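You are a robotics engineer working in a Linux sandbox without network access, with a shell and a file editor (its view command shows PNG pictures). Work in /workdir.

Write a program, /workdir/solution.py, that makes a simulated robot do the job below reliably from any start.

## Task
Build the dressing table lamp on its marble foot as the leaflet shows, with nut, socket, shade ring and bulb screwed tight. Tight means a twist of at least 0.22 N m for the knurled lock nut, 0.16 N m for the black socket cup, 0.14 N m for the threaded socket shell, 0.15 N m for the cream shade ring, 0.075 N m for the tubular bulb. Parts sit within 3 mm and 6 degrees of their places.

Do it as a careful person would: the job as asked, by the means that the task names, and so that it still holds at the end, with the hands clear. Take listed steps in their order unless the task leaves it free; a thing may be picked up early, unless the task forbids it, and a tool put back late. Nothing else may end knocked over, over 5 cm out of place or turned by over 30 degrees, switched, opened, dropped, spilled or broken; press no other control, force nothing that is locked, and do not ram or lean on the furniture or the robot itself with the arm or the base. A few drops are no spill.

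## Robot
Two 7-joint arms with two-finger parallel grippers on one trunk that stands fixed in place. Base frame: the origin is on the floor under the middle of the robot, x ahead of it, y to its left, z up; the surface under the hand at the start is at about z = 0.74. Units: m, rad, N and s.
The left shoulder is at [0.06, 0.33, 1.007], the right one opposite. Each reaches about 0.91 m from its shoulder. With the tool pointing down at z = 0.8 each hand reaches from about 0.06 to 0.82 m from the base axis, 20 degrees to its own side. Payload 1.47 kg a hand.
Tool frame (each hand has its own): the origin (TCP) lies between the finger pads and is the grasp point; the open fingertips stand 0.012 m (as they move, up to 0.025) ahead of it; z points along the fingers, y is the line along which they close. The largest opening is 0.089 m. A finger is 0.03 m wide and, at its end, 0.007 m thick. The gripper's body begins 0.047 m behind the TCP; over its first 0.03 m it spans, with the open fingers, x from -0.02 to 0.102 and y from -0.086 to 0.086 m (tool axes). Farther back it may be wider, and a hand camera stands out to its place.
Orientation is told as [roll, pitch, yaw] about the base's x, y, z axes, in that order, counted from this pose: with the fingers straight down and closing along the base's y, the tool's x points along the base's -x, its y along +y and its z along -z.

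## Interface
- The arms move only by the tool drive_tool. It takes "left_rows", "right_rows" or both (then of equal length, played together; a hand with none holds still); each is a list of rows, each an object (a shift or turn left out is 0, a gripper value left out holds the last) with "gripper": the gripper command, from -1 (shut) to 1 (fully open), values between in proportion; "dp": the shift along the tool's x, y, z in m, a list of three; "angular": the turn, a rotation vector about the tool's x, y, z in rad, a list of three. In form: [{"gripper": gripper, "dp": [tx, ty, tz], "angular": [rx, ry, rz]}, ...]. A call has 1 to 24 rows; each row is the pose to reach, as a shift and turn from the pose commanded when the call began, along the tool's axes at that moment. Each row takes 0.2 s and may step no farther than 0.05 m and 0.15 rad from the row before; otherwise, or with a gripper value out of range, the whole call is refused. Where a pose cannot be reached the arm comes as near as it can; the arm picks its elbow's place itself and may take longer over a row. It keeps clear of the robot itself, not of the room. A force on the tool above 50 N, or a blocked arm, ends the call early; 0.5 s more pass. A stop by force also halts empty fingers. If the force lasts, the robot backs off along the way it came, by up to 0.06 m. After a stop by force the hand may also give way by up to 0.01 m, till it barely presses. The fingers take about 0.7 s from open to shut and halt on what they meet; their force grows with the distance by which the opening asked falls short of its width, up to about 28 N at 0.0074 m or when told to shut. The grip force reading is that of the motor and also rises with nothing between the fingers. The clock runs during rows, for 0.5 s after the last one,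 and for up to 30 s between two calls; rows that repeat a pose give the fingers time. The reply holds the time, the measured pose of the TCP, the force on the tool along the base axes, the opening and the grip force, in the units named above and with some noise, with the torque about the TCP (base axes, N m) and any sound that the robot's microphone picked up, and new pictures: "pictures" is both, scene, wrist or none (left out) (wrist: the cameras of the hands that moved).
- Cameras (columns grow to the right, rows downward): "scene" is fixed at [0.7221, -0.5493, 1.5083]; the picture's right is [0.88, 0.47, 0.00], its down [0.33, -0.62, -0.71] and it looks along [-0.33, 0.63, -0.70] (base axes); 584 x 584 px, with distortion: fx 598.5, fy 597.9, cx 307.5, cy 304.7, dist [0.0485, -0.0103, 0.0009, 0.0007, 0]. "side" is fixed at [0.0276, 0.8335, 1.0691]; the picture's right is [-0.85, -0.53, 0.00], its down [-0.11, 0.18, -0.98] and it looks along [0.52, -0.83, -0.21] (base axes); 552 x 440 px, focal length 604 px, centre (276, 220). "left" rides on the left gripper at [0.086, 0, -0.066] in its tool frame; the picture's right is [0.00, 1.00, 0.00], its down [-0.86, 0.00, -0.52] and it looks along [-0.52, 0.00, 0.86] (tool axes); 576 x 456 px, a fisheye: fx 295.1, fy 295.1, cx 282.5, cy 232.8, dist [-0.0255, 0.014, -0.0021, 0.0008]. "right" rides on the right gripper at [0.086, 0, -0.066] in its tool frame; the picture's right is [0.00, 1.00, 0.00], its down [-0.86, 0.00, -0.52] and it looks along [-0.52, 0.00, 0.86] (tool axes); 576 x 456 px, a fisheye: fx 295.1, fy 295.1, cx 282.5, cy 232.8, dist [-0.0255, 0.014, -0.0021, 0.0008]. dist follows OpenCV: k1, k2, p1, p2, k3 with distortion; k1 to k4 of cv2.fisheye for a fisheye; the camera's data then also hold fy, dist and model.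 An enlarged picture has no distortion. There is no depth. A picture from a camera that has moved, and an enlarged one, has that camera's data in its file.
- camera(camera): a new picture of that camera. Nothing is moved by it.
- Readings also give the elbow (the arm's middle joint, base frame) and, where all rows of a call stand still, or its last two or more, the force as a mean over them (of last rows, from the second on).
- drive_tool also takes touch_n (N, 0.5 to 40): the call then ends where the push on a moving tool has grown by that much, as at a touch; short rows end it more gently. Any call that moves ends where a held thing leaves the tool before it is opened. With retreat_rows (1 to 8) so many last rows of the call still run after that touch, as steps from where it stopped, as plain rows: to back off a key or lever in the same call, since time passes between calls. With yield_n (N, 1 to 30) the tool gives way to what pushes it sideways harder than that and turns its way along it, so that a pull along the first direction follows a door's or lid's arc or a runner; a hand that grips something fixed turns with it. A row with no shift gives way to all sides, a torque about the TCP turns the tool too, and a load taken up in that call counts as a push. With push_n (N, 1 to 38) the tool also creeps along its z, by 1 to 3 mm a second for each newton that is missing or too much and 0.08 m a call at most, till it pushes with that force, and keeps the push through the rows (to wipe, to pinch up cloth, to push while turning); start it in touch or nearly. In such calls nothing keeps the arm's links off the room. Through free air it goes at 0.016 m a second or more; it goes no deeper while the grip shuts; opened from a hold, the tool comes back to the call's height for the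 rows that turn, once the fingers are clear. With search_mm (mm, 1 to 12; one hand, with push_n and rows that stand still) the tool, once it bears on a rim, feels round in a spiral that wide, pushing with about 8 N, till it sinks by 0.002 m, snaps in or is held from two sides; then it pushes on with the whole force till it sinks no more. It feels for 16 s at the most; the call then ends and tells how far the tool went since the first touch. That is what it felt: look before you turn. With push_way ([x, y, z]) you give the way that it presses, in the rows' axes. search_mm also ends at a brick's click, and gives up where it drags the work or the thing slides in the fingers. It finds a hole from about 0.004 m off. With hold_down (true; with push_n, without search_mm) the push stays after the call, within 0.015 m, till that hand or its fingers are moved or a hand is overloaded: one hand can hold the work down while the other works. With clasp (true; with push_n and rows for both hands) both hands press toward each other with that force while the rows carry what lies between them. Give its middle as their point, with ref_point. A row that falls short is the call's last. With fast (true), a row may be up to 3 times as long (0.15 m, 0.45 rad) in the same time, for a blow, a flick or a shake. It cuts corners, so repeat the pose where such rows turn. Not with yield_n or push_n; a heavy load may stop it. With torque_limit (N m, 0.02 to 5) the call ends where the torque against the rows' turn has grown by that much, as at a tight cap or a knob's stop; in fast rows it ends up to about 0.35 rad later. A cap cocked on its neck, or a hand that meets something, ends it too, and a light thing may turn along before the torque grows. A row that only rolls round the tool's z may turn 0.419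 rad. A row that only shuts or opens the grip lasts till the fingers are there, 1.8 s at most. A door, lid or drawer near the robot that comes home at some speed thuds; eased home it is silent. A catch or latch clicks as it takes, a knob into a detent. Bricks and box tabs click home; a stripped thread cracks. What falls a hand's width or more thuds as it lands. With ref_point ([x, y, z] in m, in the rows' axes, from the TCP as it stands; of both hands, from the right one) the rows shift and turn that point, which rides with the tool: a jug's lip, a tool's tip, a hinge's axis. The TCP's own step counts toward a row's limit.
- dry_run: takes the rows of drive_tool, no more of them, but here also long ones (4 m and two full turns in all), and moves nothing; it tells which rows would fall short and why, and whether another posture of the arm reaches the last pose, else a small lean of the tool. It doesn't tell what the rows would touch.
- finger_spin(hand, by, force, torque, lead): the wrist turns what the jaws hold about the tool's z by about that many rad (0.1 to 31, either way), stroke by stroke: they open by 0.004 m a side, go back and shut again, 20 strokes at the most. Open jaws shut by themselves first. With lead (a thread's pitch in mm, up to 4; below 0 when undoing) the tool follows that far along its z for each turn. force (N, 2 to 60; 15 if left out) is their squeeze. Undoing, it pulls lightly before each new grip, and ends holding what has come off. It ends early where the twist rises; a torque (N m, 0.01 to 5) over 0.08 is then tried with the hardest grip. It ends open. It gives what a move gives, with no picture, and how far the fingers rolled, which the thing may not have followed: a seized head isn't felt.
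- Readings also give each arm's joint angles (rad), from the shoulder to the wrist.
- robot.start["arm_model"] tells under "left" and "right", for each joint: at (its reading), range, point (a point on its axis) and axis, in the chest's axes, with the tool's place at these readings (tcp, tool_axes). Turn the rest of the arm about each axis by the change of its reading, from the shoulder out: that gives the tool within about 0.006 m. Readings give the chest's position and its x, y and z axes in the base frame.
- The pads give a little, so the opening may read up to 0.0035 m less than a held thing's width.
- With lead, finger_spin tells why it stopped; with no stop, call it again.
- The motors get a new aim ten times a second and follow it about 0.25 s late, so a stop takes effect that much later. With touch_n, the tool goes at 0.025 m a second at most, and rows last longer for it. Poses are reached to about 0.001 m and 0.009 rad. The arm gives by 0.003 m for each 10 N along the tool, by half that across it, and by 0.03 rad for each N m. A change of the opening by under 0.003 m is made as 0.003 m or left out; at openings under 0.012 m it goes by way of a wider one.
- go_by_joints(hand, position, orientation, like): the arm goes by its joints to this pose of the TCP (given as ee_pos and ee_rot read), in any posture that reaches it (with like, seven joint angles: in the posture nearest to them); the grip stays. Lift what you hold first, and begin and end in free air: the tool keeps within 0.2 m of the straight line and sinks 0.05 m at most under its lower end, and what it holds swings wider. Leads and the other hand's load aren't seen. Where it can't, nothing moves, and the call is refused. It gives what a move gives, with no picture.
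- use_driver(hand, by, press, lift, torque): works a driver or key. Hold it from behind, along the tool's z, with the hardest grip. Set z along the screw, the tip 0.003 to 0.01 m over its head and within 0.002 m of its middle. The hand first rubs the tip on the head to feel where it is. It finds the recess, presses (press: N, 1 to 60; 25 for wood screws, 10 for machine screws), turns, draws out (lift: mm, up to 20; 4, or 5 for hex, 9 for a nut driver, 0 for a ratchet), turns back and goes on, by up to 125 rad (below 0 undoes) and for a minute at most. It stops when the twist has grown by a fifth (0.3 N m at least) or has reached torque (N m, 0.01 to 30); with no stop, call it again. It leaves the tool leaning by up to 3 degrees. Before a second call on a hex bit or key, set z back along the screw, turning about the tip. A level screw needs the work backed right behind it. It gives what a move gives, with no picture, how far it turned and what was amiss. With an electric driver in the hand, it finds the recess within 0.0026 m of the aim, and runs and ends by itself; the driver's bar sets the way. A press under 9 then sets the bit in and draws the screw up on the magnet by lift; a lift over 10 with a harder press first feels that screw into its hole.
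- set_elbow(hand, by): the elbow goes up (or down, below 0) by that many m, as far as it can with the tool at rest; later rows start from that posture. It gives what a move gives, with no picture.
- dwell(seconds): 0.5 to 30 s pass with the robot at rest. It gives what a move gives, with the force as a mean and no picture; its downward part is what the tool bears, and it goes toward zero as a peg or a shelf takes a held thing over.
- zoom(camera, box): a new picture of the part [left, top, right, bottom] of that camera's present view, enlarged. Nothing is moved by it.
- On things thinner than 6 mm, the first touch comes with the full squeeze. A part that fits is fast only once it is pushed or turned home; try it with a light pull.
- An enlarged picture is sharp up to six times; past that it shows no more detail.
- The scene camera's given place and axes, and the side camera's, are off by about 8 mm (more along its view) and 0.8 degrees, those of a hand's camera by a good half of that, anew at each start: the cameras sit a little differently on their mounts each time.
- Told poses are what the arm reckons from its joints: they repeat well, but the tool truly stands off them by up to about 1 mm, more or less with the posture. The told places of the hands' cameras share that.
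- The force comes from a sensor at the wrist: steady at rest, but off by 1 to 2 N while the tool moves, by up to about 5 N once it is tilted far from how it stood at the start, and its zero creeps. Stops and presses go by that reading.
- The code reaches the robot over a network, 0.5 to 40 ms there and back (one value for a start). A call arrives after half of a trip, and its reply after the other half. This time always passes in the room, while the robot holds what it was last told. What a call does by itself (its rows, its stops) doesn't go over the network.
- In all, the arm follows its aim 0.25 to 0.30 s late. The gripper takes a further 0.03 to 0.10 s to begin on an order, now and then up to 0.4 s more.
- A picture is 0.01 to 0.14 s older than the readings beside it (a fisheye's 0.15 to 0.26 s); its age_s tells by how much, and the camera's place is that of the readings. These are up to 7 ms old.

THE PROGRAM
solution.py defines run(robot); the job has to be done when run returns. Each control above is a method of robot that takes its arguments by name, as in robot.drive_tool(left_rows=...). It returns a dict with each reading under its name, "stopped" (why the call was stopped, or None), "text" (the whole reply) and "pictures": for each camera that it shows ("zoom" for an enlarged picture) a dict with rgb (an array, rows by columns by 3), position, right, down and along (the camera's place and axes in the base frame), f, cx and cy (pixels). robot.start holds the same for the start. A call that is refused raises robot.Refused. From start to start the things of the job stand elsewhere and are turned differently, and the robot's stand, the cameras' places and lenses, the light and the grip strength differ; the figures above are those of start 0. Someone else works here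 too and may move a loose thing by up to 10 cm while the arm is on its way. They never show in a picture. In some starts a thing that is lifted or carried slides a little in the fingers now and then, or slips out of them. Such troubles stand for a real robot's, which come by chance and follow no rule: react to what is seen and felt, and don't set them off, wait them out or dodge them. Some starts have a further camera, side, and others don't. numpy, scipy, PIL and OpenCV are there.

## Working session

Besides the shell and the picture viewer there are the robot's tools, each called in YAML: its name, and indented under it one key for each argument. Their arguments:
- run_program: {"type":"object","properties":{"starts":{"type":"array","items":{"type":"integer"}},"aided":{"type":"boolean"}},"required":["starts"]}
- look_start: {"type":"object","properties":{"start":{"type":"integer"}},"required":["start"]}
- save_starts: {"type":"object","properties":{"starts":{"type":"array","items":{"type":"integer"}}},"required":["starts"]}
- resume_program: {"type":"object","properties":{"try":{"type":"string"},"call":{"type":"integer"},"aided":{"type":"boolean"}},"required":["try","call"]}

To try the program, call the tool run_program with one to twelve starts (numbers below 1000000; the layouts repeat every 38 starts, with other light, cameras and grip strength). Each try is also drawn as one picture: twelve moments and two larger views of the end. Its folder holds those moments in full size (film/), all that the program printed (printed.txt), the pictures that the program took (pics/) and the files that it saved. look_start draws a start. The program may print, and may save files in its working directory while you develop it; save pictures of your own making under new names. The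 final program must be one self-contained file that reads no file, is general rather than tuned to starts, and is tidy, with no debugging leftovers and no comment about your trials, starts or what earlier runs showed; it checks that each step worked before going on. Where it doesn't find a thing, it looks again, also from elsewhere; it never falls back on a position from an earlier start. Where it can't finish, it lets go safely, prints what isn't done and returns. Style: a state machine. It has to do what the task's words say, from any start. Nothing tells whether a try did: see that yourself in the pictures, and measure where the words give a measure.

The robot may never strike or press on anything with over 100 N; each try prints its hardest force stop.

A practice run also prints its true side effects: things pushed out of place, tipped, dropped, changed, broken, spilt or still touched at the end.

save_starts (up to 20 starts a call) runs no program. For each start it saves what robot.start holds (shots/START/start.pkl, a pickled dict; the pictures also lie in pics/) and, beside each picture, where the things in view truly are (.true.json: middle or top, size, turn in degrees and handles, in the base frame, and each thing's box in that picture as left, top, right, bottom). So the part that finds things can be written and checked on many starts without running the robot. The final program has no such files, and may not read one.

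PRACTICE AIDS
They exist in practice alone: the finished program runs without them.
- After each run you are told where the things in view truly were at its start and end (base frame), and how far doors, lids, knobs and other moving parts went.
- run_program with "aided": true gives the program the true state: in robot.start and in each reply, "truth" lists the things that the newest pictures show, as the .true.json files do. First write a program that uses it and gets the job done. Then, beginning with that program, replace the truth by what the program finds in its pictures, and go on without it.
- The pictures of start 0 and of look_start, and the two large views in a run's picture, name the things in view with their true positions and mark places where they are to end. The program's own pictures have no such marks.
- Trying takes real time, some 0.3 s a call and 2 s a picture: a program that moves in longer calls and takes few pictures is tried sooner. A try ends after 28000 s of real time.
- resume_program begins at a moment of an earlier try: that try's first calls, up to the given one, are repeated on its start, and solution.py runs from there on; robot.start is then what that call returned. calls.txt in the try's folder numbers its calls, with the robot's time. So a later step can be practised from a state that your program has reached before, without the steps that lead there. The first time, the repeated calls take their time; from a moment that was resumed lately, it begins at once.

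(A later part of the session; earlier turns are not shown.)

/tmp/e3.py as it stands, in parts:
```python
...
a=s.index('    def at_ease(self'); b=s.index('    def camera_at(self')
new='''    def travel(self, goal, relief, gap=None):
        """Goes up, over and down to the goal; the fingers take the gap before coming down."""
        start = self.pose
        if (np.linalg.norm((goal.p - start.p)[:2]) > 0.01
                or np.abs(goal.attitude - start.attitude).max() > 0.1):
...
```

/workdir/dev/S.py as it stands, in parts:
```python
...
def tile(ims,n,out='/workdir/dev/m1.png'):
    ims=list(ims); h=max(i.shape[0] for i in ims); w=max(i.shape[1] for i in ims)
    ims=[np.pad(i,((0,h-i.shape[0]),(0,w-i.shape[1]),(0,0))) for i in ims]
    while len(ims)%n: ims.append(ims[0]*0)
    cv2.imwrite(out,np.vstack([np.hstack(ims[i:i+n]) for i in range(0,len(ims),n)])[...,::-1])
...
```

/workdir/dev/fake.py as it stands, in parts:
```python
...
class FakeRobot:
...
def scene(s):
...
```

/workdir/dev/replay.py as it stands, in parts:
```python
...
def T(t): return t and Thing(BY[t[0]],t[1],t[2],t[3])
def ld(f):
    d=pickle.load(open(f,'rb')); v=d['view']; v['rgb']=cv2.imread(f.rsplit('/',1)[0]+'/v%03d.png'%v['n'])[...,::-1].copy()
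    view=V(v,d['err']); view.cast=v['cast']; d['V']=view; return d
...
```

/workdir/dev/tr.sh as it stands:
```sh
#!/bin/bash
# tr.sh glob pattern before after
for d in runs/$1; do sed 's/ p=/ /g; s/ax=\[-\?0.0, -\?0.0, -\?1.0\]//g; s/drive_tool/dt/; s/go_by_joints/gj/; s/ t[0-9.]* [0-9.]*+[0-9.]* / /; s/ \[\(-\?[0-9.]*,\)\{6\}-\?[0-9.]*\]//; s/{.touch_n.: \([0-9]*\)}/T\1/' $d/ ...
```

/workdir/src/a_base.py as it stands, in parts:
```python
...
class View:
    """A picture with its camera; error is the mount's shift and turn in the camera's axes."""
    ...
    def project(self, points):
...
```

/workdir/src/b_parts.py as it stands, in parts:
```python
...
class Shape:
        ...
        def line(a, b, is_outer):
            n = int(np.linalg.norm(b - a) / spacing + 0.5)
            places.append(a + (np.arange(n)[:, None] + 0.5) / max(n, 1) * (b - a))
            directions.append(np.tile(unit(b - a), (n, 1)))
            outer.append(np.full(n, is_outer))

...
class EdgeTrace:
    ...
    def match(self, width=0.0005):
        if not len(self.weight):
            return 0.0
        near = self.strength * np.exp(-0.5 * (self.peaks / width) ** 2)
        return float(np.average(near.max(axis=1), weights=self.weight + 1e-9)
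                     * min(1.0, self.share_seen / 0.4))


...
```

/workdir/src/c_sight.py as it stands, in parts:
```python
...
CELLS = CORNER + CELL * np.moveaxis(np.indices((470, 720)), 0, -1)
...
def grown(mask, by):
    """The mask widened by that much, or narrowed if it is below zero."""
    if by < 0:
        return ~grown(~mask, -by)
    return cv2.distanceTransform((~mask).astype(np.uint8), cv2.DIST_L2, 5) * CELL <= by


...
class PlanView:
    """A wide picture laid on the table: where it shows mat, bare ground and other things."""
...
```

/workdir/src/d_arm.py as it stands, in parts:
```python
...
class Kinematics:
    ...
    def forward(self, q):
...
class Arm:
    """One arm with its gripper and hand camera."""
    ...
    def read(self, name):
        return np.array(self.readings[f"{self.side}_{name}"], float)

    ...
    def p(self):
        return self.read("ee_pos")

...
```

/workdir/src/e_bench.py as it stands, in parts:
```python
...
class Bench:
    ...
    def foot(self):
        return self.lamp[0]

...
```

```bash
cd /workdir; grep -l 'leant\|brush\|bump' runs/0*/log.txt; grep -h 'leant' runs/0*/log.txt | cut -c1-220 | head -12; grep -ho "\['[^]]*\]" runs/02*/log.txt | sed 's/[0-9.-]\+/N/g' | sort | uniq -c | sort -rn | head -20; cat src/c_sight.py
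```

```text
runs/023_start36/log.txt
870 t1774.8 0.0+4.7 drive_tool r {'touch_n': 6} [0.5551,-0.0085,0.7947] [0.0,0.012,-2.526] [0.2,-1.1,0.1] 0.0297 [0.548,0.602,0.031,1.726,-0.023,0.803,-0.026]  ['the right forearm leant on something, up to 13 N']
871 t1776.4 0.0+3.4 drive_tool r  [0.5546,-0.0085,0.8217] [0.0,0.012,-2.526] [0.0,-1.4,0.2] 0.0297 [0.546,0.555,0.035,1.716,-0.023,0.86,-0.026]  ['the right forearm leant on something, up to 14 N']
877 t1784.5 0.0+3.7 drive_tool r {'touch_n': 6} [0.5548,-0.0089,0.795] [-0.003,0.014,-3.044] [-0.6,-0.7,0.6] 0.0297 [0.571,0.599,0.007,1.73,-0.012,0.799,0.487]  ['the right forearm leant on something, up to 14 N']
878 t1786.0 0.0+3.7 drive_tool r  [0.5547,-0.0091,0.8225] [-0.004,0.009,-3.046] [-0.5,-1.1,0.4] 0.0297 [0.567,0.555,0.01,1.712,-0.009,0.867,0.485]  ['the right forearm leant on something, up to 14 N']
884 t1794.0 0.0+4.0 drive_tool r {'touch_n': 6} [0.5545,-0.0085,0.7948] [-0.01,0.009,2.713] [-0.6,-1.3,0.4] 0.0297 [0.576,0.6,0.0,1.728,-0.002,0.803,1.007]  ['the right forearm leant on something, up to 15 N']
885 t1795.6 0.0+3.4 drive_tool r  [0.5545,-0.0082,0.8223] [-0.01,0.007,2.713] [0.2,-1.1,0.3] 0.0297 [0.578,0.553,0.0,1.714,-0.002,0.86,1.009]  ['the right forearm leant on something, up to 15 N']
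891 t1803.7 0.0+4.3 drive_tool r {'touch_n': 6} [0.555,-0.0083,0.7952] [-0.016,0.0,2.192] [-0.4,-0.8,0.6] 0.0297 [0.576,0.599,-0.002,1.728,0.003,0.799,1.522]  ['the right forearm leant on something, up to 16 N']
892 t1805.2 0.0+3.7 drive_tool r  [0.5547,-0.0082,0.8225] [-0.014,-0.004,2.192] [-0.1,-1.2,0.4] 0.0297 [0.576,0.553,0.0,1.716,0.005,0.859,1.522]  ['the right forearm leant on something, up to 16 N']
898 t1813.5 0.0+3.7 drive_tool r {'touch_n': 6} [0.5544,-0.0088,0.7941] [-0.012,-0.002,1.67] [-0.2,-1.1,0.3] 0.0297 [0.59,0.6,-0.016,1.73,0.007,0.801,2.044]  ['the right forearm leant on something, up to 14 N']
899 t1815.0 0.0+3.6 drive_tool r  [0.5546,-0.0093,0.822] [-0.01,-0.004,1.669] [-0.3,-0.8,0.2] 0.0297 [0.59,0.553,-0.017,1.716,0.01,0.862,2.042]  ['the right forearm leant on something, up to 15 N']
916 t1840.4 0.0+3.6 drive_tool r {'touch_n': 6} [0.5551,-0.0089,0.7936] [0.007,0.007,-1.897] [-0.2,-1.3,0.5] 0.0305 [0.539,0.604,0.042,1.724,-0.035,0.805,-0.646]  ['the right forearm leant on something, up to 12 N']
917 t1841.9 0.0+3.4 drive_tool r  [0.5551,-0.0087,0.8226] [0.007,0.007,-1.897] [-0.8,-1.0,0.5] 0.0305 [0.538,0.555,0.045,1.71,-0.035,0.867,-0.646]  ['the right forearm leant on something, up to 12 N']
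    397 ['fingers rolled: N', 'strokes: N']
     52 ['brass crown']
     41 ['bulb']
     30 ['heard: thud']
     20 ['the right forearm leant on something, up to N N']
     11 ['core', 'cup', 'shell', 'ring', 'bulb']
      8 ['socket shell']
      4 ['socket shell', 'bulb']
      3 ['lock nut']
      3 ['brass spacer']
      2 ['brass crown', 'wide stand']
      1 ['slim stand']
      1 ['shade ring', 'brass crown', 'slim stand']
      1 ['right hand out of reach, approached as far as the arm can: row N (row N: the arm would meet the other arm; short by N m and N rad)']
      1 ['porcelain core', 'bulb']
      1 ['lock nut', 'bulb']
      1 ['glass chimney']
      1 ['gallery dish']
      1 ['brass spacer', 'gallery dish']
      1 ['brass spacer', 'bulb']


# ---------------------------------------------------------------- the table seen from above

WOOD_HUE, MAT_HUE = np.array([0.11, -0.22]), np.array([-0.135, 0.06])
CELL = 0.002
CORNER = np.array([0.06, -0.72])
CELLS = CORNER + CELL * np.moveaxis(np.indices((470, 720)), 0, -1)


def cell_of(points):
    cells = np.round((points[..., :2] - CORNER) / CELL).astype(int)
    return (np.clip(cells[..., 0], 0, CELLS.shape[0] - 1),
            np.clip(cells[..., 1], 0, CELLS.shape[1] - 1))


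def disc(radius):
    width = 2 * round(radius / CELL) + 1
    return cv2.getStructuringElement(cv2.MORPH_ELLIPSE, (width, width))


def grown(mask, by):
    """The mask widened by that much, or narrowed if it is below zero."""
    if by < 0:
        return ~grown(~mask, -by)
    return cv2.distanceTransform((~mask).astype(np.uint8), cv2.DIST_L2, 5) * CELL <= by


def opened(mask, radius):
    """The parts of a mask in which there is room for a disc of that radius."""
    return grown(grown(mask, -radius), radius)


def patches(mask):
    """The connected patches of a mask, the largest first."""
    labels, n = ndimage.label(mask)
    sizes = np.bincount(labels.ravel())[1:]
    return [labels == i + 1 for i in np.argsort(-sizes)[:40]]


def filled(mask, outline=cv2.convexHull):
    """The area inside an outline drawn round the mask."""
    area = np.zeros(mask.shape, np.uint8)
    if mask.any():
        corners = outline(cv2.findNonZero(mask.astype(np.uint8)))
        cv2.fillConvexPoly(area, np.round(corners * 8.0).astype(np.int32), 1, shift=3)
    return area > 0


def hue_of(tones):
    """How much redder and how much bluer than green: shade leaves that as it is."""
    return tones[..., [0, 2]] - tones[..., [1]]


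def unlike(tones, ground):
    """Where the hue differs from that of the ground round about, or the brightness sharply."""
    looks = np.dstack([hue_of(tones), tones[..., 1]])
    weight = cv2.blur(ground.astype(np.float32), (41, 41))[..., None]
    usual = cv2.blur(looks * ground[..., None], (41, 41)) + 0.02 * np.median(looks[ground], axis=0)
    off = looks - usual / (weight + 0.02)
    sharp = cv2.morphologyEx(tones[..., 1], cv2.MORPH_GRADIENT, disc(0.003)) > 0.25
    return ((np.hypot(off[..., 0], off[..., 1]) > 0.085) | (off[..., 2] > 0.4)
            | (sharp & (np.abs(off[..., 2] + 0.03) > 0.27)))


class PlanView:
    """A wide picture laid on the table: where it shows mat, bare ground and other things."""

    def __init__(self, view):
        places = np.dstack([CELLS, np.full(CELLS.shape[:2], MAT_Z)])
        self.view, self.pixels = view, view.project(places).astype(np.float32)
        self.seen = view.shows(places)
        tones = cv2.remap(view.tones, self.pixels, None, cv2.INTER_LINEAR)
        hue, light = hue_of(tones), tones[..., 1]
        warmth = hue[..., 0] - hue[..., 1]
        wood = self._like(hue, light, self.seen & (warmth > np.percentile(warmth[self.seen], 85) - 0.12))
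        self.cast = np.median(hue[wood], axis=0) - WOOD_HUE
        mat = self._like(hue, light, np.linalg.norm(hue - self.cast - MAT_HUE, axis=2) < 0.06)
        self.mat = filled(opened(patches(opened(mat, 0.002))[0], 0.01))
        broad = [p for p in patches(grown(wood, -0.004)) if p.sum() * CELL ** 2 > 0.003]
        self.table = filled(self.mat | grown(np.any(broad, axis=0), 0.004))
        odd = np.where(self.mat, unlike(tones, mat & self.mat), unlike(tones, wood & ~self.mat))
        border = grown(self.mat, 0.007) & ~grown(self.mat, -0.003)
        odd &= self.seen & grown(self.table, -0.004) & ~border
        self.odd = opened(ndimage.binary_fill_holes(~opened(~odd, 0.006)), 0.004)
        self.bare = self.seen & self.table & ~self.odd

    def _like(self, hue, light, sample):
        """The cells that look like most of the sample, in light or half shade."""
        sample = sample & self.seen & (light > np.log(90))
        if sample.sum() * CELL ** 2 < 0.01:
            raise Trouble("the mat and the table are not in view")
        return (self.seen & (np.linalg.norm(hue - np.median(hue[sample], axis=0), axis=2) < 0.11)
                & (np.abs(light - np.median(light[sample]) + 0.1) < 0.45))

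    def covered(self, thing):
        """The cells that the thing hides in this picture."""
        mask = thing.cover(self.view).astype(np.uint8)
        return cv2.remap(mask, self.pixels, None, cv2.INTER_NEAREST) > 0
```

```bash
cd /workdir/dev; cat sv.py replay.py | head -70; cat > t43.py <<'EOF'
from fake import *
arms,B=scene(36); A=[a for a in arms if a.side=='right'][0]
import re
for l in open('/workdir/runs/023_start36/log.txt'):
    if re.match(r'(867|869|870|871|874|877) ',l):
        q=np.array(eval(re.findall(r'\[[^\]]*\]',l)[3])); p,R,J,ax=A.chain.forward(q); print(l[:4],q,p,'leant' in l)
        if l.startswith('870'): print(J); print(ax)
EOF
python3 t43.py
```

```text
"""replay the surveys of traced runs offline: python3 sv.py '017*' [first-n]"""
from replay import *
import re,os
def pictures(dr):
    vs=sorted(glob.glob(dr+'/v[0-9]*.png'),key=lambda f:int(re.findall(r'v(\d+)\.png',f)[0])); ps=sorted([p for p in glob.glob(dr+'/pics/*.png') if '/000_' not in p],key=lambda f:int(f.split('/')[-1].split('_')[0]))
    return {int(re.findall(r'v(\d+)\.png',v)[0]):p for v,p in zip(vs,ps)}
def surveys(dr):
    P=pictures(dr)
    for f in sorted(glob.glob(dr+'/v*_plan.pkl')):
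        d=ld(f); n=d['view']['n']+1; Z=[]
        while n in P and 'zoom' in P[n]:
            v=View(load(P[n]),d['err'],d['V'].blockers[0],d['V'].cast); Z.append(v); n+=1
        yield f,d,Z
def centre_dir(v): return unit(v.R@np.r_[(np.array(v.rgb.shape[1::-1])/2-v.c)/v.f,1])
if __name__=='__main__':
    ims=[]; bad=0; tot=0
    for dr in sorted(glob.glob('../runs/'+sys.argv[1])):
        B=Bench([]); where={}; EXP=[s.shape for s in LEAFLET]+STANDS; TR={}; t0=time.time()
        for f,d,Z in surveys(dr):
            if len(d['lamp'])>1 or d['view']['n']>125: break
            B.lamp=[T(t) for t in d['lamp']]; P=PlanView(d['V']); B.take_in(P)
            for z in Z: z.cast=P.cast
            if not Z: continue
            def zoom(pt,r): return max(Z,key=lambda v:centre_dir(v)@unit(pt-v.p))
            n=len(B.things); B.identify(P,zoom,EXP)
            for th in B.things:
                if th not in where: where[th]=zoom(th.p,0)
            for x in d['truth'] or []: TR[x['name'],tuple(x['centre'])]=x
        print(dr[8:],'missing',[m.name for m in B.missing(EXP)],round(time.time()-t0))
        for th in B.things:
            e,s=err(th,list(TR.values())); tot+=1
            if e is None and 'stand' in th.shape.name:
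                if not any(np.linalg.norm(th.p-x['centre'])<0.02 for x in TR.values()): continue
                s='stand on a part'
            elif e is not None:
                a,b=map(float,s.split()[-1].split('/'))
                if np.linalg.norm(e)<5 and (abs(a-b)<10 or th.shape.symmetric and abs(180-a-b)<10): continue
            bad+=1; print('    ',s or th.shape.name,np.round(th.p,3)); ims.append(draw(where[th],[th],size=300,crop=0.06,label=dr[8:]+th.shape.name))
    print(bad,tot)
    if ims: tile(ims,5)
from S import *
BY={s.name:s for s in list(SH.values())+STANDS+[ROD_END]}
def T(t): return t and Thing(BY[t[0]],t[1],t[2],t[3])
def ld(f):
    d=pickle.load(open(f,'rb')); v=d['view']; v['rgb']=cv2.imread(f.rsplit('/',1)[0]+'/v%03d.png'%v['n'])[...,::-1].copy()
    view=V(v,d['err']); view.cast=v['cast']; d['V']=view; return d
class FA:
    def __init__(s,d):
        s.d=d; p,R,g=d['view']['hand']; s.pose=Pose(p,*attitude_of(R)); s.load=T(d.get('load')) if d['kind']!='load' else T(d['thing']); s.p,s.R,s.gap=p,R,g
    def zoom(s,*a): return s.d['V']
def bench_of(d):
    B=Bench([]); m=np.zeros(CELLS.shape[:2],np.uint8); cv2.fillConvexPoly(m,np.round(cv2.boxPoints(d['mat'])*8).astype(np.int32),1,shift=3); B.mat=m>0
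    o=[T(t) for t in d['others']]; i=[k for k,t in enumerate(o) if t.shape is FOOT][0]; B.things,B.lamp=o[:i],o[i:]; return B
def err(t,truth):
    X=[x for x in (truth or []) if t is not None and x['name'].split()[-1]==t.shape.name.split()[-1]]
    if not X: return None,''
    x=min(X,key=lambda x:np.linalg.norm(t.p-x['centre'])); e=(t.p-x['centre'])*1000
    return e,'%s m=%.2f err %s tilt %.0f/%s'%(t.shape.name.split()[-1],t.match,np.round(e,1).tolist(),np.degrees(t.tilt),x['tilt'])
867  [ 0.553  0.557  0.031  1.714 -0.019  0.871 -0.024] [ 0.5512 -0.0081  0.8199] False
869  [ 0.55   0.553  0.031  1.717 -0.019  0.869 -0.028] [ 0.5522 -0.0096  0.8212] False
870  [ 0.548  0.602  0.031  1.726 -0.023  0.803 -0.026] [ 0.5551 -0.0091  0.7941] True
[[ 0.06   -0.3299  1.007 ]
 [ 0.06   -0.3299  1.007 ]
 [ 0.2016 -0.2435  1.2485]
 [ 0.2377 -0.2195  1.2188]
 [ 0.4898 -0.053   1.04  ]
 [ 0.4898 -0.053   1.04  ]
 [ 0.5538 -0.0101  0.9439]]
[[ 0.      0.      1.    ]
 [-0.521   0.8536  0.    ]
 [ 0.4833  0.295   0.8242]
 [-0.5425  0.8399  0.0175]
 [ 0.604   0.4046 -0.6866]
 [-0.5558  0.8313  0.0008]
 [ 0.0087  0.0068 -0.9999]]
871  [ 0.546  0.555  0.035  1.716 -0.023  0.86  -0.026] [ 0.5543 -0.0087  0.8212] True
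874  [ 0.571  0.553  0.007  1.719 -0.009  0.866  0.487] [ 0.5524 -0.0101  0.8206] False
877  [ 0.571  0.599  0.007  1.73  -0.012  0.799  0.487] [ 0.5548 -0.0088  0.7945] True
```

```bash
cd /workdir/dev; ls ../runs/023_start36/film | head -30; cat > t44.py <<'EOF'
from fake import *
import json
ims=[]
for s,cam in ((0,'scene'),(0,'side'),(9,'scene'),(36,'scene')):
    r=FakeRobot(s); st=r.start
    if cam not in st['pictures']: continue
    pic=st['pictures'][cam]; im=pic['rgb'].copy(); v=View(pic,np.zeros(6)); k=640/im.shape[1]; im=cv2.resize(im,None,fx=k,fy=k)
    for side in('left','right'):
        A=Arm(r,side,dict(st)); q=A.read('joint angles'); p,R,J,ax=A.chain.forward(q); print(s,side,A.chain.sense,q,ax[5],ax[3])
        pts=[J[3],J[4],J[6],p]
        for a,b in zip(pts,pts[1:]): cv2.line(im,*[tuple((v.project(x)*k).astype(int).tolist()) for x in(a,b)],(255,0,0),1)
        for c in(J[4],J[4]-0.1*ax[4],J[3]):
            for d,col in((0.05,(0,255,0)),(0.09,(0,255,0)),(-0.05,(0,0,255)),(-0.09,(0,0,255))): cv2.circle(im,tuple((v.project(c+d*ax[5])*k).astype(int).tolist()),3,col,-1)
    ims.append(im)
tile(ims,2)
EOF
python3 t44.py
```

```text
00_0s.png
01_43s.png
02_116s.png
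03_213s.png
04_293s.png
05_407s.png
06_510s.png
07_703s.png
08_1034s.png
09_1301s.png
10_1607s.png
11_1888s.png
0 left -1.0 [-1.794 -0.478  1.536  1.861  0.494  1.328  2.749] [-0.3802  0.9249 -0.0009] [-0.2302  0.8577  0.4597]
0 right 1.0 [ 0.801 -0.26  -0.133  2.002 -0.037  1.398 -2.466] [-0.6279  0.7783 -0.0024] [-0.6226  0.7818  0.0341]
0 left -1.0 [-1.794 -0.478  1.536  1.861  0.494  1.328  2.749] [-0.3802  0.9249 -0.0009] [-0.2302  0.8577  0.4597]
0 right 1.0 [ 0.801 -0.26  -0.133  2.002 -0.037  1.398 -2.466] [-0.6279  0.7783 -0.0024] [-0.6226  0.7818  0.0341]
9 left -1.0 [ 1.066 -0.564 -0.59   2.121 -0.304  1.506 -2.571] [0.5405 0.8414 0.0014] [ 0.5     0.8133 -0.2975]
9 right 1.0 [ 1.136 -0.215 -0.611  2.051 -0.127  1.269 -2.567] [-0.5427  0.8399  0.0016] [-0.5068  0.8533  0.1224]
36 left -1.0 [ 1.059 -0.367 -0.375  2.028 -0.133  1.457 -2.419] [0.6609 0.7505 0.0003] [ 0.6439  0.7538 -0.1314]
36 right 1.0 [ 1.292 -0.742 -0.752  2.232 -0.483  1.506 -2.421] [-0.6605  0.7509 -0.0021] [-0.5635  0.6851  0.4616]
```

View /workdir/dev/m1.png

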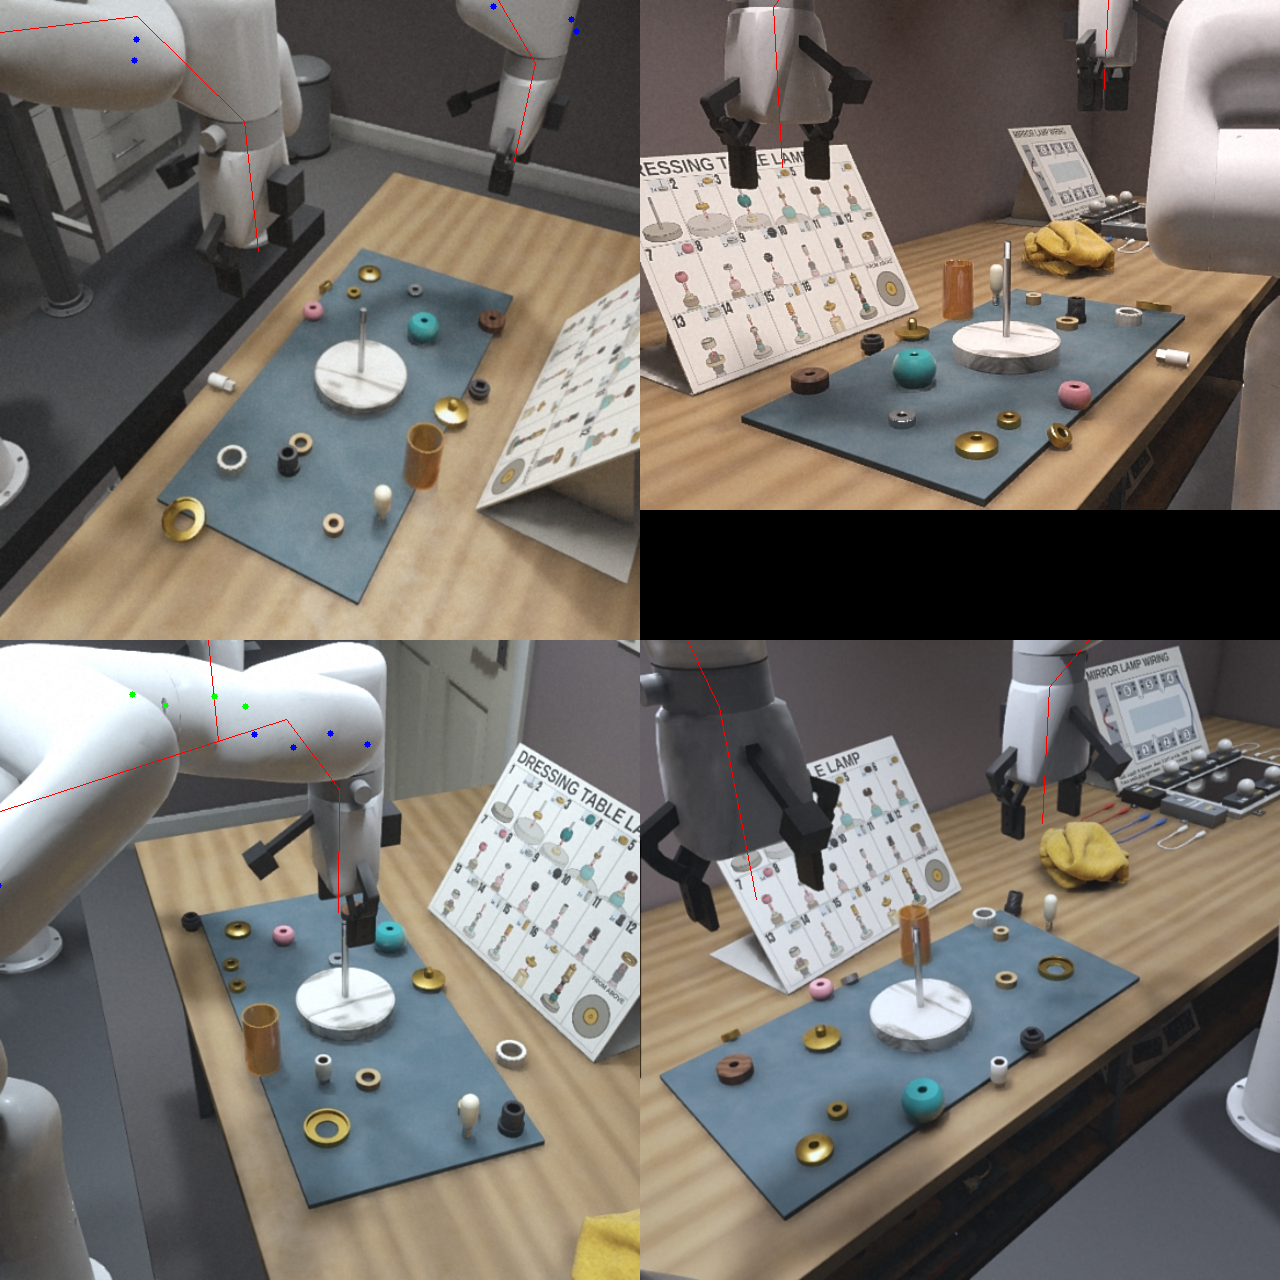

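```bash
cd /workdir/dev; cat > t45.py <<'EOF'
from replay import *
ims=[]
for dr in sorted(glob.glob('../runs/'+sys.argv[1])):
    out=[]
    for f in sorted(glob.glob(dr+'/v*_plan.pkl')):
        d=ld(f); foot=T(d['lamp'][0])
        try: P=PlanView(d['V'])
        except Exception as e: out.append('X'); continue
        true=np.all(np.abs(CELLS-foot.p[:2])<[0.149,0.307],axis=2)
        over=(P.mat&~grown(true,0.008)).sum()
        if over>0:
            out.append('%s:%d'%(f[-12:-9],over))
            if over>30 and len(ims)<12:
                im=cv2.remap(d['V'].rgb,P.pixels,None,cv2.INTER_LINEAR)*P.seen[...,None]; e=P.mat&~grown(P.mat,-0.004); im[e]=(255,0,0); ims.append(cv2.resize(im[::-1,::-1].astype(np.uint8),None,fx=.58,fy=.58))
    print(dr[8:],out,flush=True)
if ims: tile(ims,3,'/workdir/dev/m%s.png'%sys.argv[2])
EOF
export OMP_NUM_THREADS=1; (python3 t45.py '023*' 1 & python3 t45.py '02[12]*' 2 > /tmp/b.txt; wait); grep -v '\[\]' /tmp/b.txt
```

```text
023_start1 []
023_start14 []
023_start20 []
023_start22 []
023_start24 []
023_start28 []
023_start32 []
023_start33 ['098:69', '696:50']
023_start36 ['263:26']
023_start37 ['309:29925']
023_start5 []
023_start7 []
022_start27 ['078:32']
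```

View /workdir/dev/m1.png

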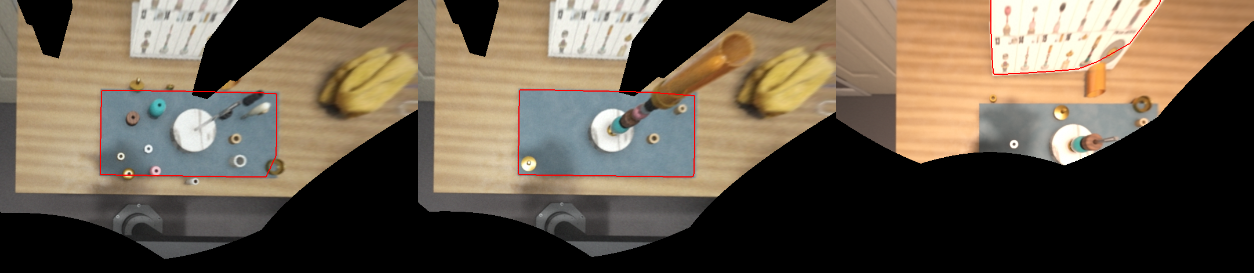

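```bash
cd /workdir; dev/tr.sh '023_start32' 'turns too hard' 16 32 230 | grep -v '=====.*\(CHOOSE\)' | tail -52
```

```text
32: 377 dt r  [0.2914,0.0982,0.9554] [0.001,0.0,3.138] [0.5,-0.2,0.1] 0.0277  
32: 378 gj r  [0.3937,-0.0331,0.9681] [0.0,0.001,-1.848] [0.4,-0.3,0.1] 0.0277  
32: 379 dt r  [0.3935,-0.0329,0.9679] [0.0,0.001,-1.848] [0.4,-0.3,0.1] 0.0277  
32: # load nut [-0.7, -0.0, 20.8]  m=0.00 -> nut [-0.7, 0.3, 20.9]  m=0.84 ERR [0.6, -0.6, 0.0] tilt 0/0 yaw -129.0
32: # lamp end [392.9, -33.4, 891.0]  m=0.00 -> end [393.1, -36.1, 891.0]  m=0.83 
32: # ===== PUT_ON lock nut troubles 1
32: 382 dt r  [0.3931,-0.0358,0.9315] [0.0,0.001,-1.848] [-0.1,-0.5,0.3] 0.0277  
32: 383 dt r T8 [0.3932,-0.0351,0.915] [0.0,0.001,-1.848] [-1.5,-1.6,4.3] 0.0277  
32: 384 dt r  [0.3932,-0.0351,0.915] [-0.002,0.001,-1.848] [0.0,-0.3,0.5] 0.0277  
32: 385 dt r  [0.3932,-0.0351,0.9149] [-0.002,0.001,-1.848] [0.0,-0.4,0.3] 0.044  
32: # ===== SCREW lock nut troubles 1
32: 386 dt r  [0.3932,-0.0351,0.915] [-0.002,0.001,-1.848] [0.1,-0.4,0.2] 0.044  
32: 387 finger_spin r {'by': 31, 'lead': 1.0, 'torque': 0.27} [0.3931,-0.0357,0.9111] [-0.004,-0.009,1.297] [0.2,-0.5,0.1] 0.0417  ['fingers rolled: 18.85', 'strokes: 7']
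32: 388 dt r  [0.3928,-0.0357,0.9125] [0.002,-0.003,1.297] [0.2,-0.4,0.2] 0.0417  
32: 389 finger_spin r {'by': 21.99070449666731, 'lead': 1.0, 'torque': 0.27} [0.393,-0.0356,0.9097] [0.002,0.0,1.297] [0.2,-0.5,0.5] 0.0417  ['fingers rolled: 15.708', 'strokes: 6']
32: 390 dt r  [0.3936,-0.0365,0.9107] [0.002,0.0,1.297] [0.1,-0.3,0.2] 0.0417  
32: 391 finger_spin r {'by': 9.42477796076938, 'lead': 1.0, 'torque': 0.27} [0.393,-0.0354,0.9104] [0.005,0.002,1.989] [0.1,-0.2,0.2] 0.042 it turns too hard, or the strokes slip, at about 0.25 N m ['fingers rolled: 2.443', 'strokes: 
32: # !!!!! TROUBLE it turns too hard, or the strokes slip, at about 0.25 N m
32: # ===== RECOVER lock nut troubles 2
32: 392 dt r  [0.3928,-0.0351,0.9463] [0.005,0.002,1.989] [0.1,-0.1,0.1] 0.042  
32: # ===== INSPECT lock nut troubles 2
32: 393 gj r  [0.3927,-0.0331,0.9613] [0.0,0.002,2.599] [-0.2,-0.3,0.0] 0.042  
32: 394 dt r  [0.3929,-0.0334,0.9621] [0.0,0.002,2.599] [0.4,-0.5,0.1] 0.0888  
32: 395 dt r  [0.3929,-0.0333,0.9621] [0.0,0.002,2.599] [0.5,-0.4,0.1] 0.0888  
32: # lamp nut [392.9, -33.4, 894.0]  m=0.00 -> nut [397.0, -38.7, 894.0]  m=0.74 ERR [4.0, -3.7, 6.0] tilt 0/0 yaw -129.0
32: # ===== SCREW lock nut troubles 2
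32: 397 dt r  [0.3966,-0.0391,0.9102] [0.002,0.002,2.599] [0.2,-0.3,0.5] 0.0888  
32: 398 finger_spin r {'by': 9.42477796076938, 'lead': 1.0, 'torque': 0.27} [0.3973,-0.0364,0.91] [0.005,-0.004,2.977] [0.2,-0.5,0.3] 0.0417 the twist at the wrist rose to the torque asked for ['fingers rolled: 0.541', 'strokes: 2']
32: # ===== CHECK lock nut troubles 2
32: 399 dt r  [0.3974,-0.0364,0.9469] [0.005,-0.002,2.977] [0.1,-0.3,0.1] 0.0417  
32: # lamp nut [397.0, -38.7, 888.0]  m=0.74 -> nut [393.5, -36.5, 888.0]  m=0.79 ERR [0.5, -1.5, -0.0] tilt 0/0 yaw -142.0
32: # !!!!! TROUBLE the lock nut is not to be seen in its place
32: # ===== RECOVER lock nut troubles 3
32: 401 dt r  [0.3973,-0.0365,0.9468] [0.005,-0.002,2.977] [0.1,-0.3,0.1] 0.0417  
32: # ===== INSPECT lock nut troubles 3
32: 402 gj r  [0.3928,-0.0339,0.9616] [-0.002,-0.002,-2.379] [0.0,-0.2,0.1] 0.0417  
32: 403 dt r  [0.3927,-0.0339,0.9616] [-0.002,-0.002,-2.379] [0.2,-0.2,0.1] 0.0888  
32: 404 dt r  [0.3927,-0.0339,0.9616] [-0.002,-0.002,-2.379] [0.1,-0.3,0.2] 0.0888  
32: # lamp nut [392.9, -33.4, 894.0]  m=0.00 -> nut [396.0, -33.7, 894.0]  m=0.65 ERR [3.0, 1.3, 6.0] tilt 0/0 yaw -142.0
32: # ===== SCREW lock nut troubles 3
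32: 406 dt r  [0.3955,-0.0341,0.9097] [-0.002,-0.002,-2.379] [0.4,-0.6,0.2] 0.0888  
32: 407 finger_spin r {'by': 9.42477796076938, 'lead': 1.0, 'torque': 0.27} [0.3957,-0.0344,0.9105] [0.005,-0.002,-2.789] [0.1,-0.6,0.2] 0.0423 the twist at the wrist rose to the torque asked for ['fingers rolled: 0.367', 'strokes: 2'
32: # ===== CHECK lock nut troubles 3
32: 408 dt r  [0.3958,-0.0344,0.9466] [0.005,-0.002,-2.789] [0.0,-0.4,0.2] 0.0423  
32: # lamp nut [396.0, -33.7, 888.0]  m=0.65 -> nut [393.5, -36.2, 888.0]  m=0.82 ERR [0.5, -1.2, -0.0] tilt 0/0 yaw -142.0
32: # ===== APPROACH socket cup troubles 0
32: # grasp right [ 0.3312 -0.1409  0.782 ] [ 3.756 -0.     0.   ] firm 4.7 open 48
32: 410 dt r  [0.396,-0.0346,0.9715] [0.005,-0.002,-2.789] [0.4,-0.6,0.3] 0.0423  
32: 411 gj r  [0.3316,-0.14,0.9665] [-0.002,0.0,-2.525] [0.3,-0.5,0.4] 0.0423  
```

```bash
cd /workdir; grep FAULTS runs/023_*/log.txt; dev/tr.sh '023_start20' 'TROUBLE the jaws' 26 14 200 | grep -v '=====.*\(CHOOSE\)'
```

```text
runs/023_start1/log.txt:# FAULTS [10, 14] None None
runs/023_start14/log.txt:# FAULTS [3, 8, 9, 10, 12, 14] None None
runs/023_start20/log.txt:# FAULTS [0, 3, 8, 11, 14] 6 None
runs/023_start22/log.txt:# FAULTS [4, 5, 6, 12, 13, 14] 7 None
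runs/023_start24/log.txt:# FAULTS [11, 13, 14] None None
runs/023_start28/log.txt:# FAULTS [6, 9, 10, 14] 11 None
runs/023_start32/log.txt:# FAULTS [2, 5, 6, 10, 14] None 11
runs/023_start33/log.txt:# FAULTS [3, 4, 9, 10, 14] None None
runs/023_start36/log.txt:# FAULTS [1, 6, 8, 14] 10 12
runs/023_start37/log.txt:# FAULTS [1, 3, 4, 5, 14] 10 None
runs/023_start5/log.txt:# FAULTS [1, 3, 14] None None
runs/023_start7/log.txt:# FAULTS [1, 10, 14] 7 None
20: # grasp left [0.4167 0.2961 0.7753] [ 3.047 -0.     0.   ] firm 4.8 open 44
20: 331 dt l  [0.4166,0.2958,0.8048] [0.002,0.0,3.047] [0.4,0.5,-0.5] 0.0443  
20: # examine nut [416.7, 296.1, 754.0]  m=0.90 -> nut [418.6, 295.5, 754.0]  m=0.82 ERR [1.6, 0.5, 0.0] tilt 0/0 yaw -108.0
20: # ===== PICK lock nut troubles 0
20: 333 dt l  [0.4187,0.2958,0.8048] [0.002,0.002,3.047] [-0.1,0.6,-0.5] 0.0443  
20: 334 dt l T6 [0.4186,0.2956,0.7749] [0.002,0.002,3.047] [0.4,0.4,-0.5] 0.0443  
20: 335 dt l  [0.4185,0.2956,0.7748] [0.002,0.002,3.047] [0.5,0.5,-0.4] 0.0273  
20: 336 dt l  [0.4186,0.2956,0.8054] [0.002,0.002,3.047] [0.3,0.8,-0.9] 0.0273  
20: # FAULT lamp [ 0.0321 -0.0262  0.    ]
20: # ===== ALIGN lock nut troubles 0
20: 337 dt l  [0.4185,0.2952,0.9555] [0.002,0.002,3.047] [0.3,0.5,-0.9] 0.0273  
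20: 338 gj l  [0.4765,0.0399,0.9684] [0.004,0.002,3.047] [0.3,0.2,-0.9] 0.0273  
20: 339 dt l  [0.4763,0.0388,0.9679] [0.002,0.0,3.047] [0.0,0.3,-1.0] 0.0273  
20: # load nut [0.1, 0.0, 20.5]  m=0.00 -> nut [-0.8, -0.1, 23.5] ax=[0.026, 0.008, -1.0] m=0.82 ERR [0.5, -0.0, -0.6] tilt 2/0 yaw -109.0
20: # lamp end [476.5, 38.8, 891.0]  m=0.00 -> end [477.3, 42.4, 891.0]  m=0.41 
20: 342 dt l  [0.4779,0.0421,0.9701] [0.01,0.028,3.048] [0.3,0.2,-1.0] 0.0273  
20: # load nut [-0.8, -0.1, 23.5] ax=[0.026, 0.008, -1.0] m=0.82 -> nut [-0.9, -0.2, 23.5] ax=[0.026, 0.008, -1.0] m=0.83 ERR [0.7, 0.1, -0.4] tilt 0/1 yaw -109.0
20: # lamp end [477.3, 42.4, 891.0]  m=0.41 -> end [477.1, 42.0, 891.0]  m=0.39 
20: # ===== PUT_ON lock nut troubles 0
20: 345 dt l  [0.4771,0.0418,0.9345] [0.01,0.028,3.048] [0.2,0.1,-1.0] 0.0273  
20: 346 dt l T8 [0.4773,0.0415,0.9153] [0.01,0.026,3.047] [0.5,0.2,-0.9] 0.0273  
20: 347 dt l  [0.4773,0.0415,0.9151] [0.011,0.028,3.047] [0.5,0.2,-1.0] 0.0273  
20: 348 dt l  [0.4773,0.0415,0.9151] [0.011,0.028,3.047] [0.1,0.3,-0.6] 0.0443  ['heard: thud']
20: # ===== SCREW lock nut troubles 0
20: 349 dt l  [0.4773,0.0412,0.9152] [0.002,0.0,3.047] [0.3,0.2,-0.3] 0.0443  
20: 350 finger_spin l {'by': 31, 'lead': 1.0, 'torque': 0.27} [0.4773,0.0412,0.9152] [0.002,0.0,3.047] [0.4,0.1,-0.3] 0.0 the jaws are shut, and hold nothing ['fingers rolled: 0.0', 'strokes: 0']
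20: # !!!!! TROUBLE the jaws are shut, and hold nothing
20: # ===== RECOVER lock nut troubles 1
20: 351 dt l  [0.4773,0.0412,0.9152] [0.002,0.0,3.047] [0.2,0.2,-0.4] 0.044  
20: 352 dt l  [0.4771,0.0413,0.9463] [0.003,0.002,3.047] [0.2,0.2,-0.6] 0.044  
20: # ===== INSPECT lock nut troubles 1
20: 353 gj l  [0.4764,0.0387,0.9618] [0.0,0.0,1.298] [0.0,0.4,-0.6] 0.044  
20: 354 dt l  [0.4763,0.0387,0.9618] [0.0,0.0,1.298] [0.2,0.1,-0.8] 0.0887  
20: 355 dt l  [0.4763,0.0387,0.9617] [0.0,0.0,1.298] [0.3,0.2,-0.7] 0.0887  
20: # lamp nut [476.5, 38.8, 894.0]  m=0.00 -> nut [473.6, 36.0, 894.0]  m=0.16 ERR [-3.4, -5.0, 114.0] tilt 0/0 yaw -120.0
20: # lamp end [476.5, 38.8, 891.0]  m=0.00 -> end [478.0, 37.1, 891.0]  m=0.06 
20: # !!!!! TROUBLE the lamp is not where it was
20: # ===== FIND_FOOT lock nut troubles 2
20: 358 dt l  [0.4766,0.0382,1.1201] [-0.002,0.002,1.298] [0.4,0.1,-0.7] 0.0887  
20: 359 gj l  [0.3799,0.0402,1.1196] [0.0,-0.002,-0.002] [0.4,0.1,-0.6] 0.0887  
20: 360 dt l  [0.3801,0.04,1.1197] [0.0,-0.002,0.0] [0.3,0.2,-0.6] 0.0887  
```

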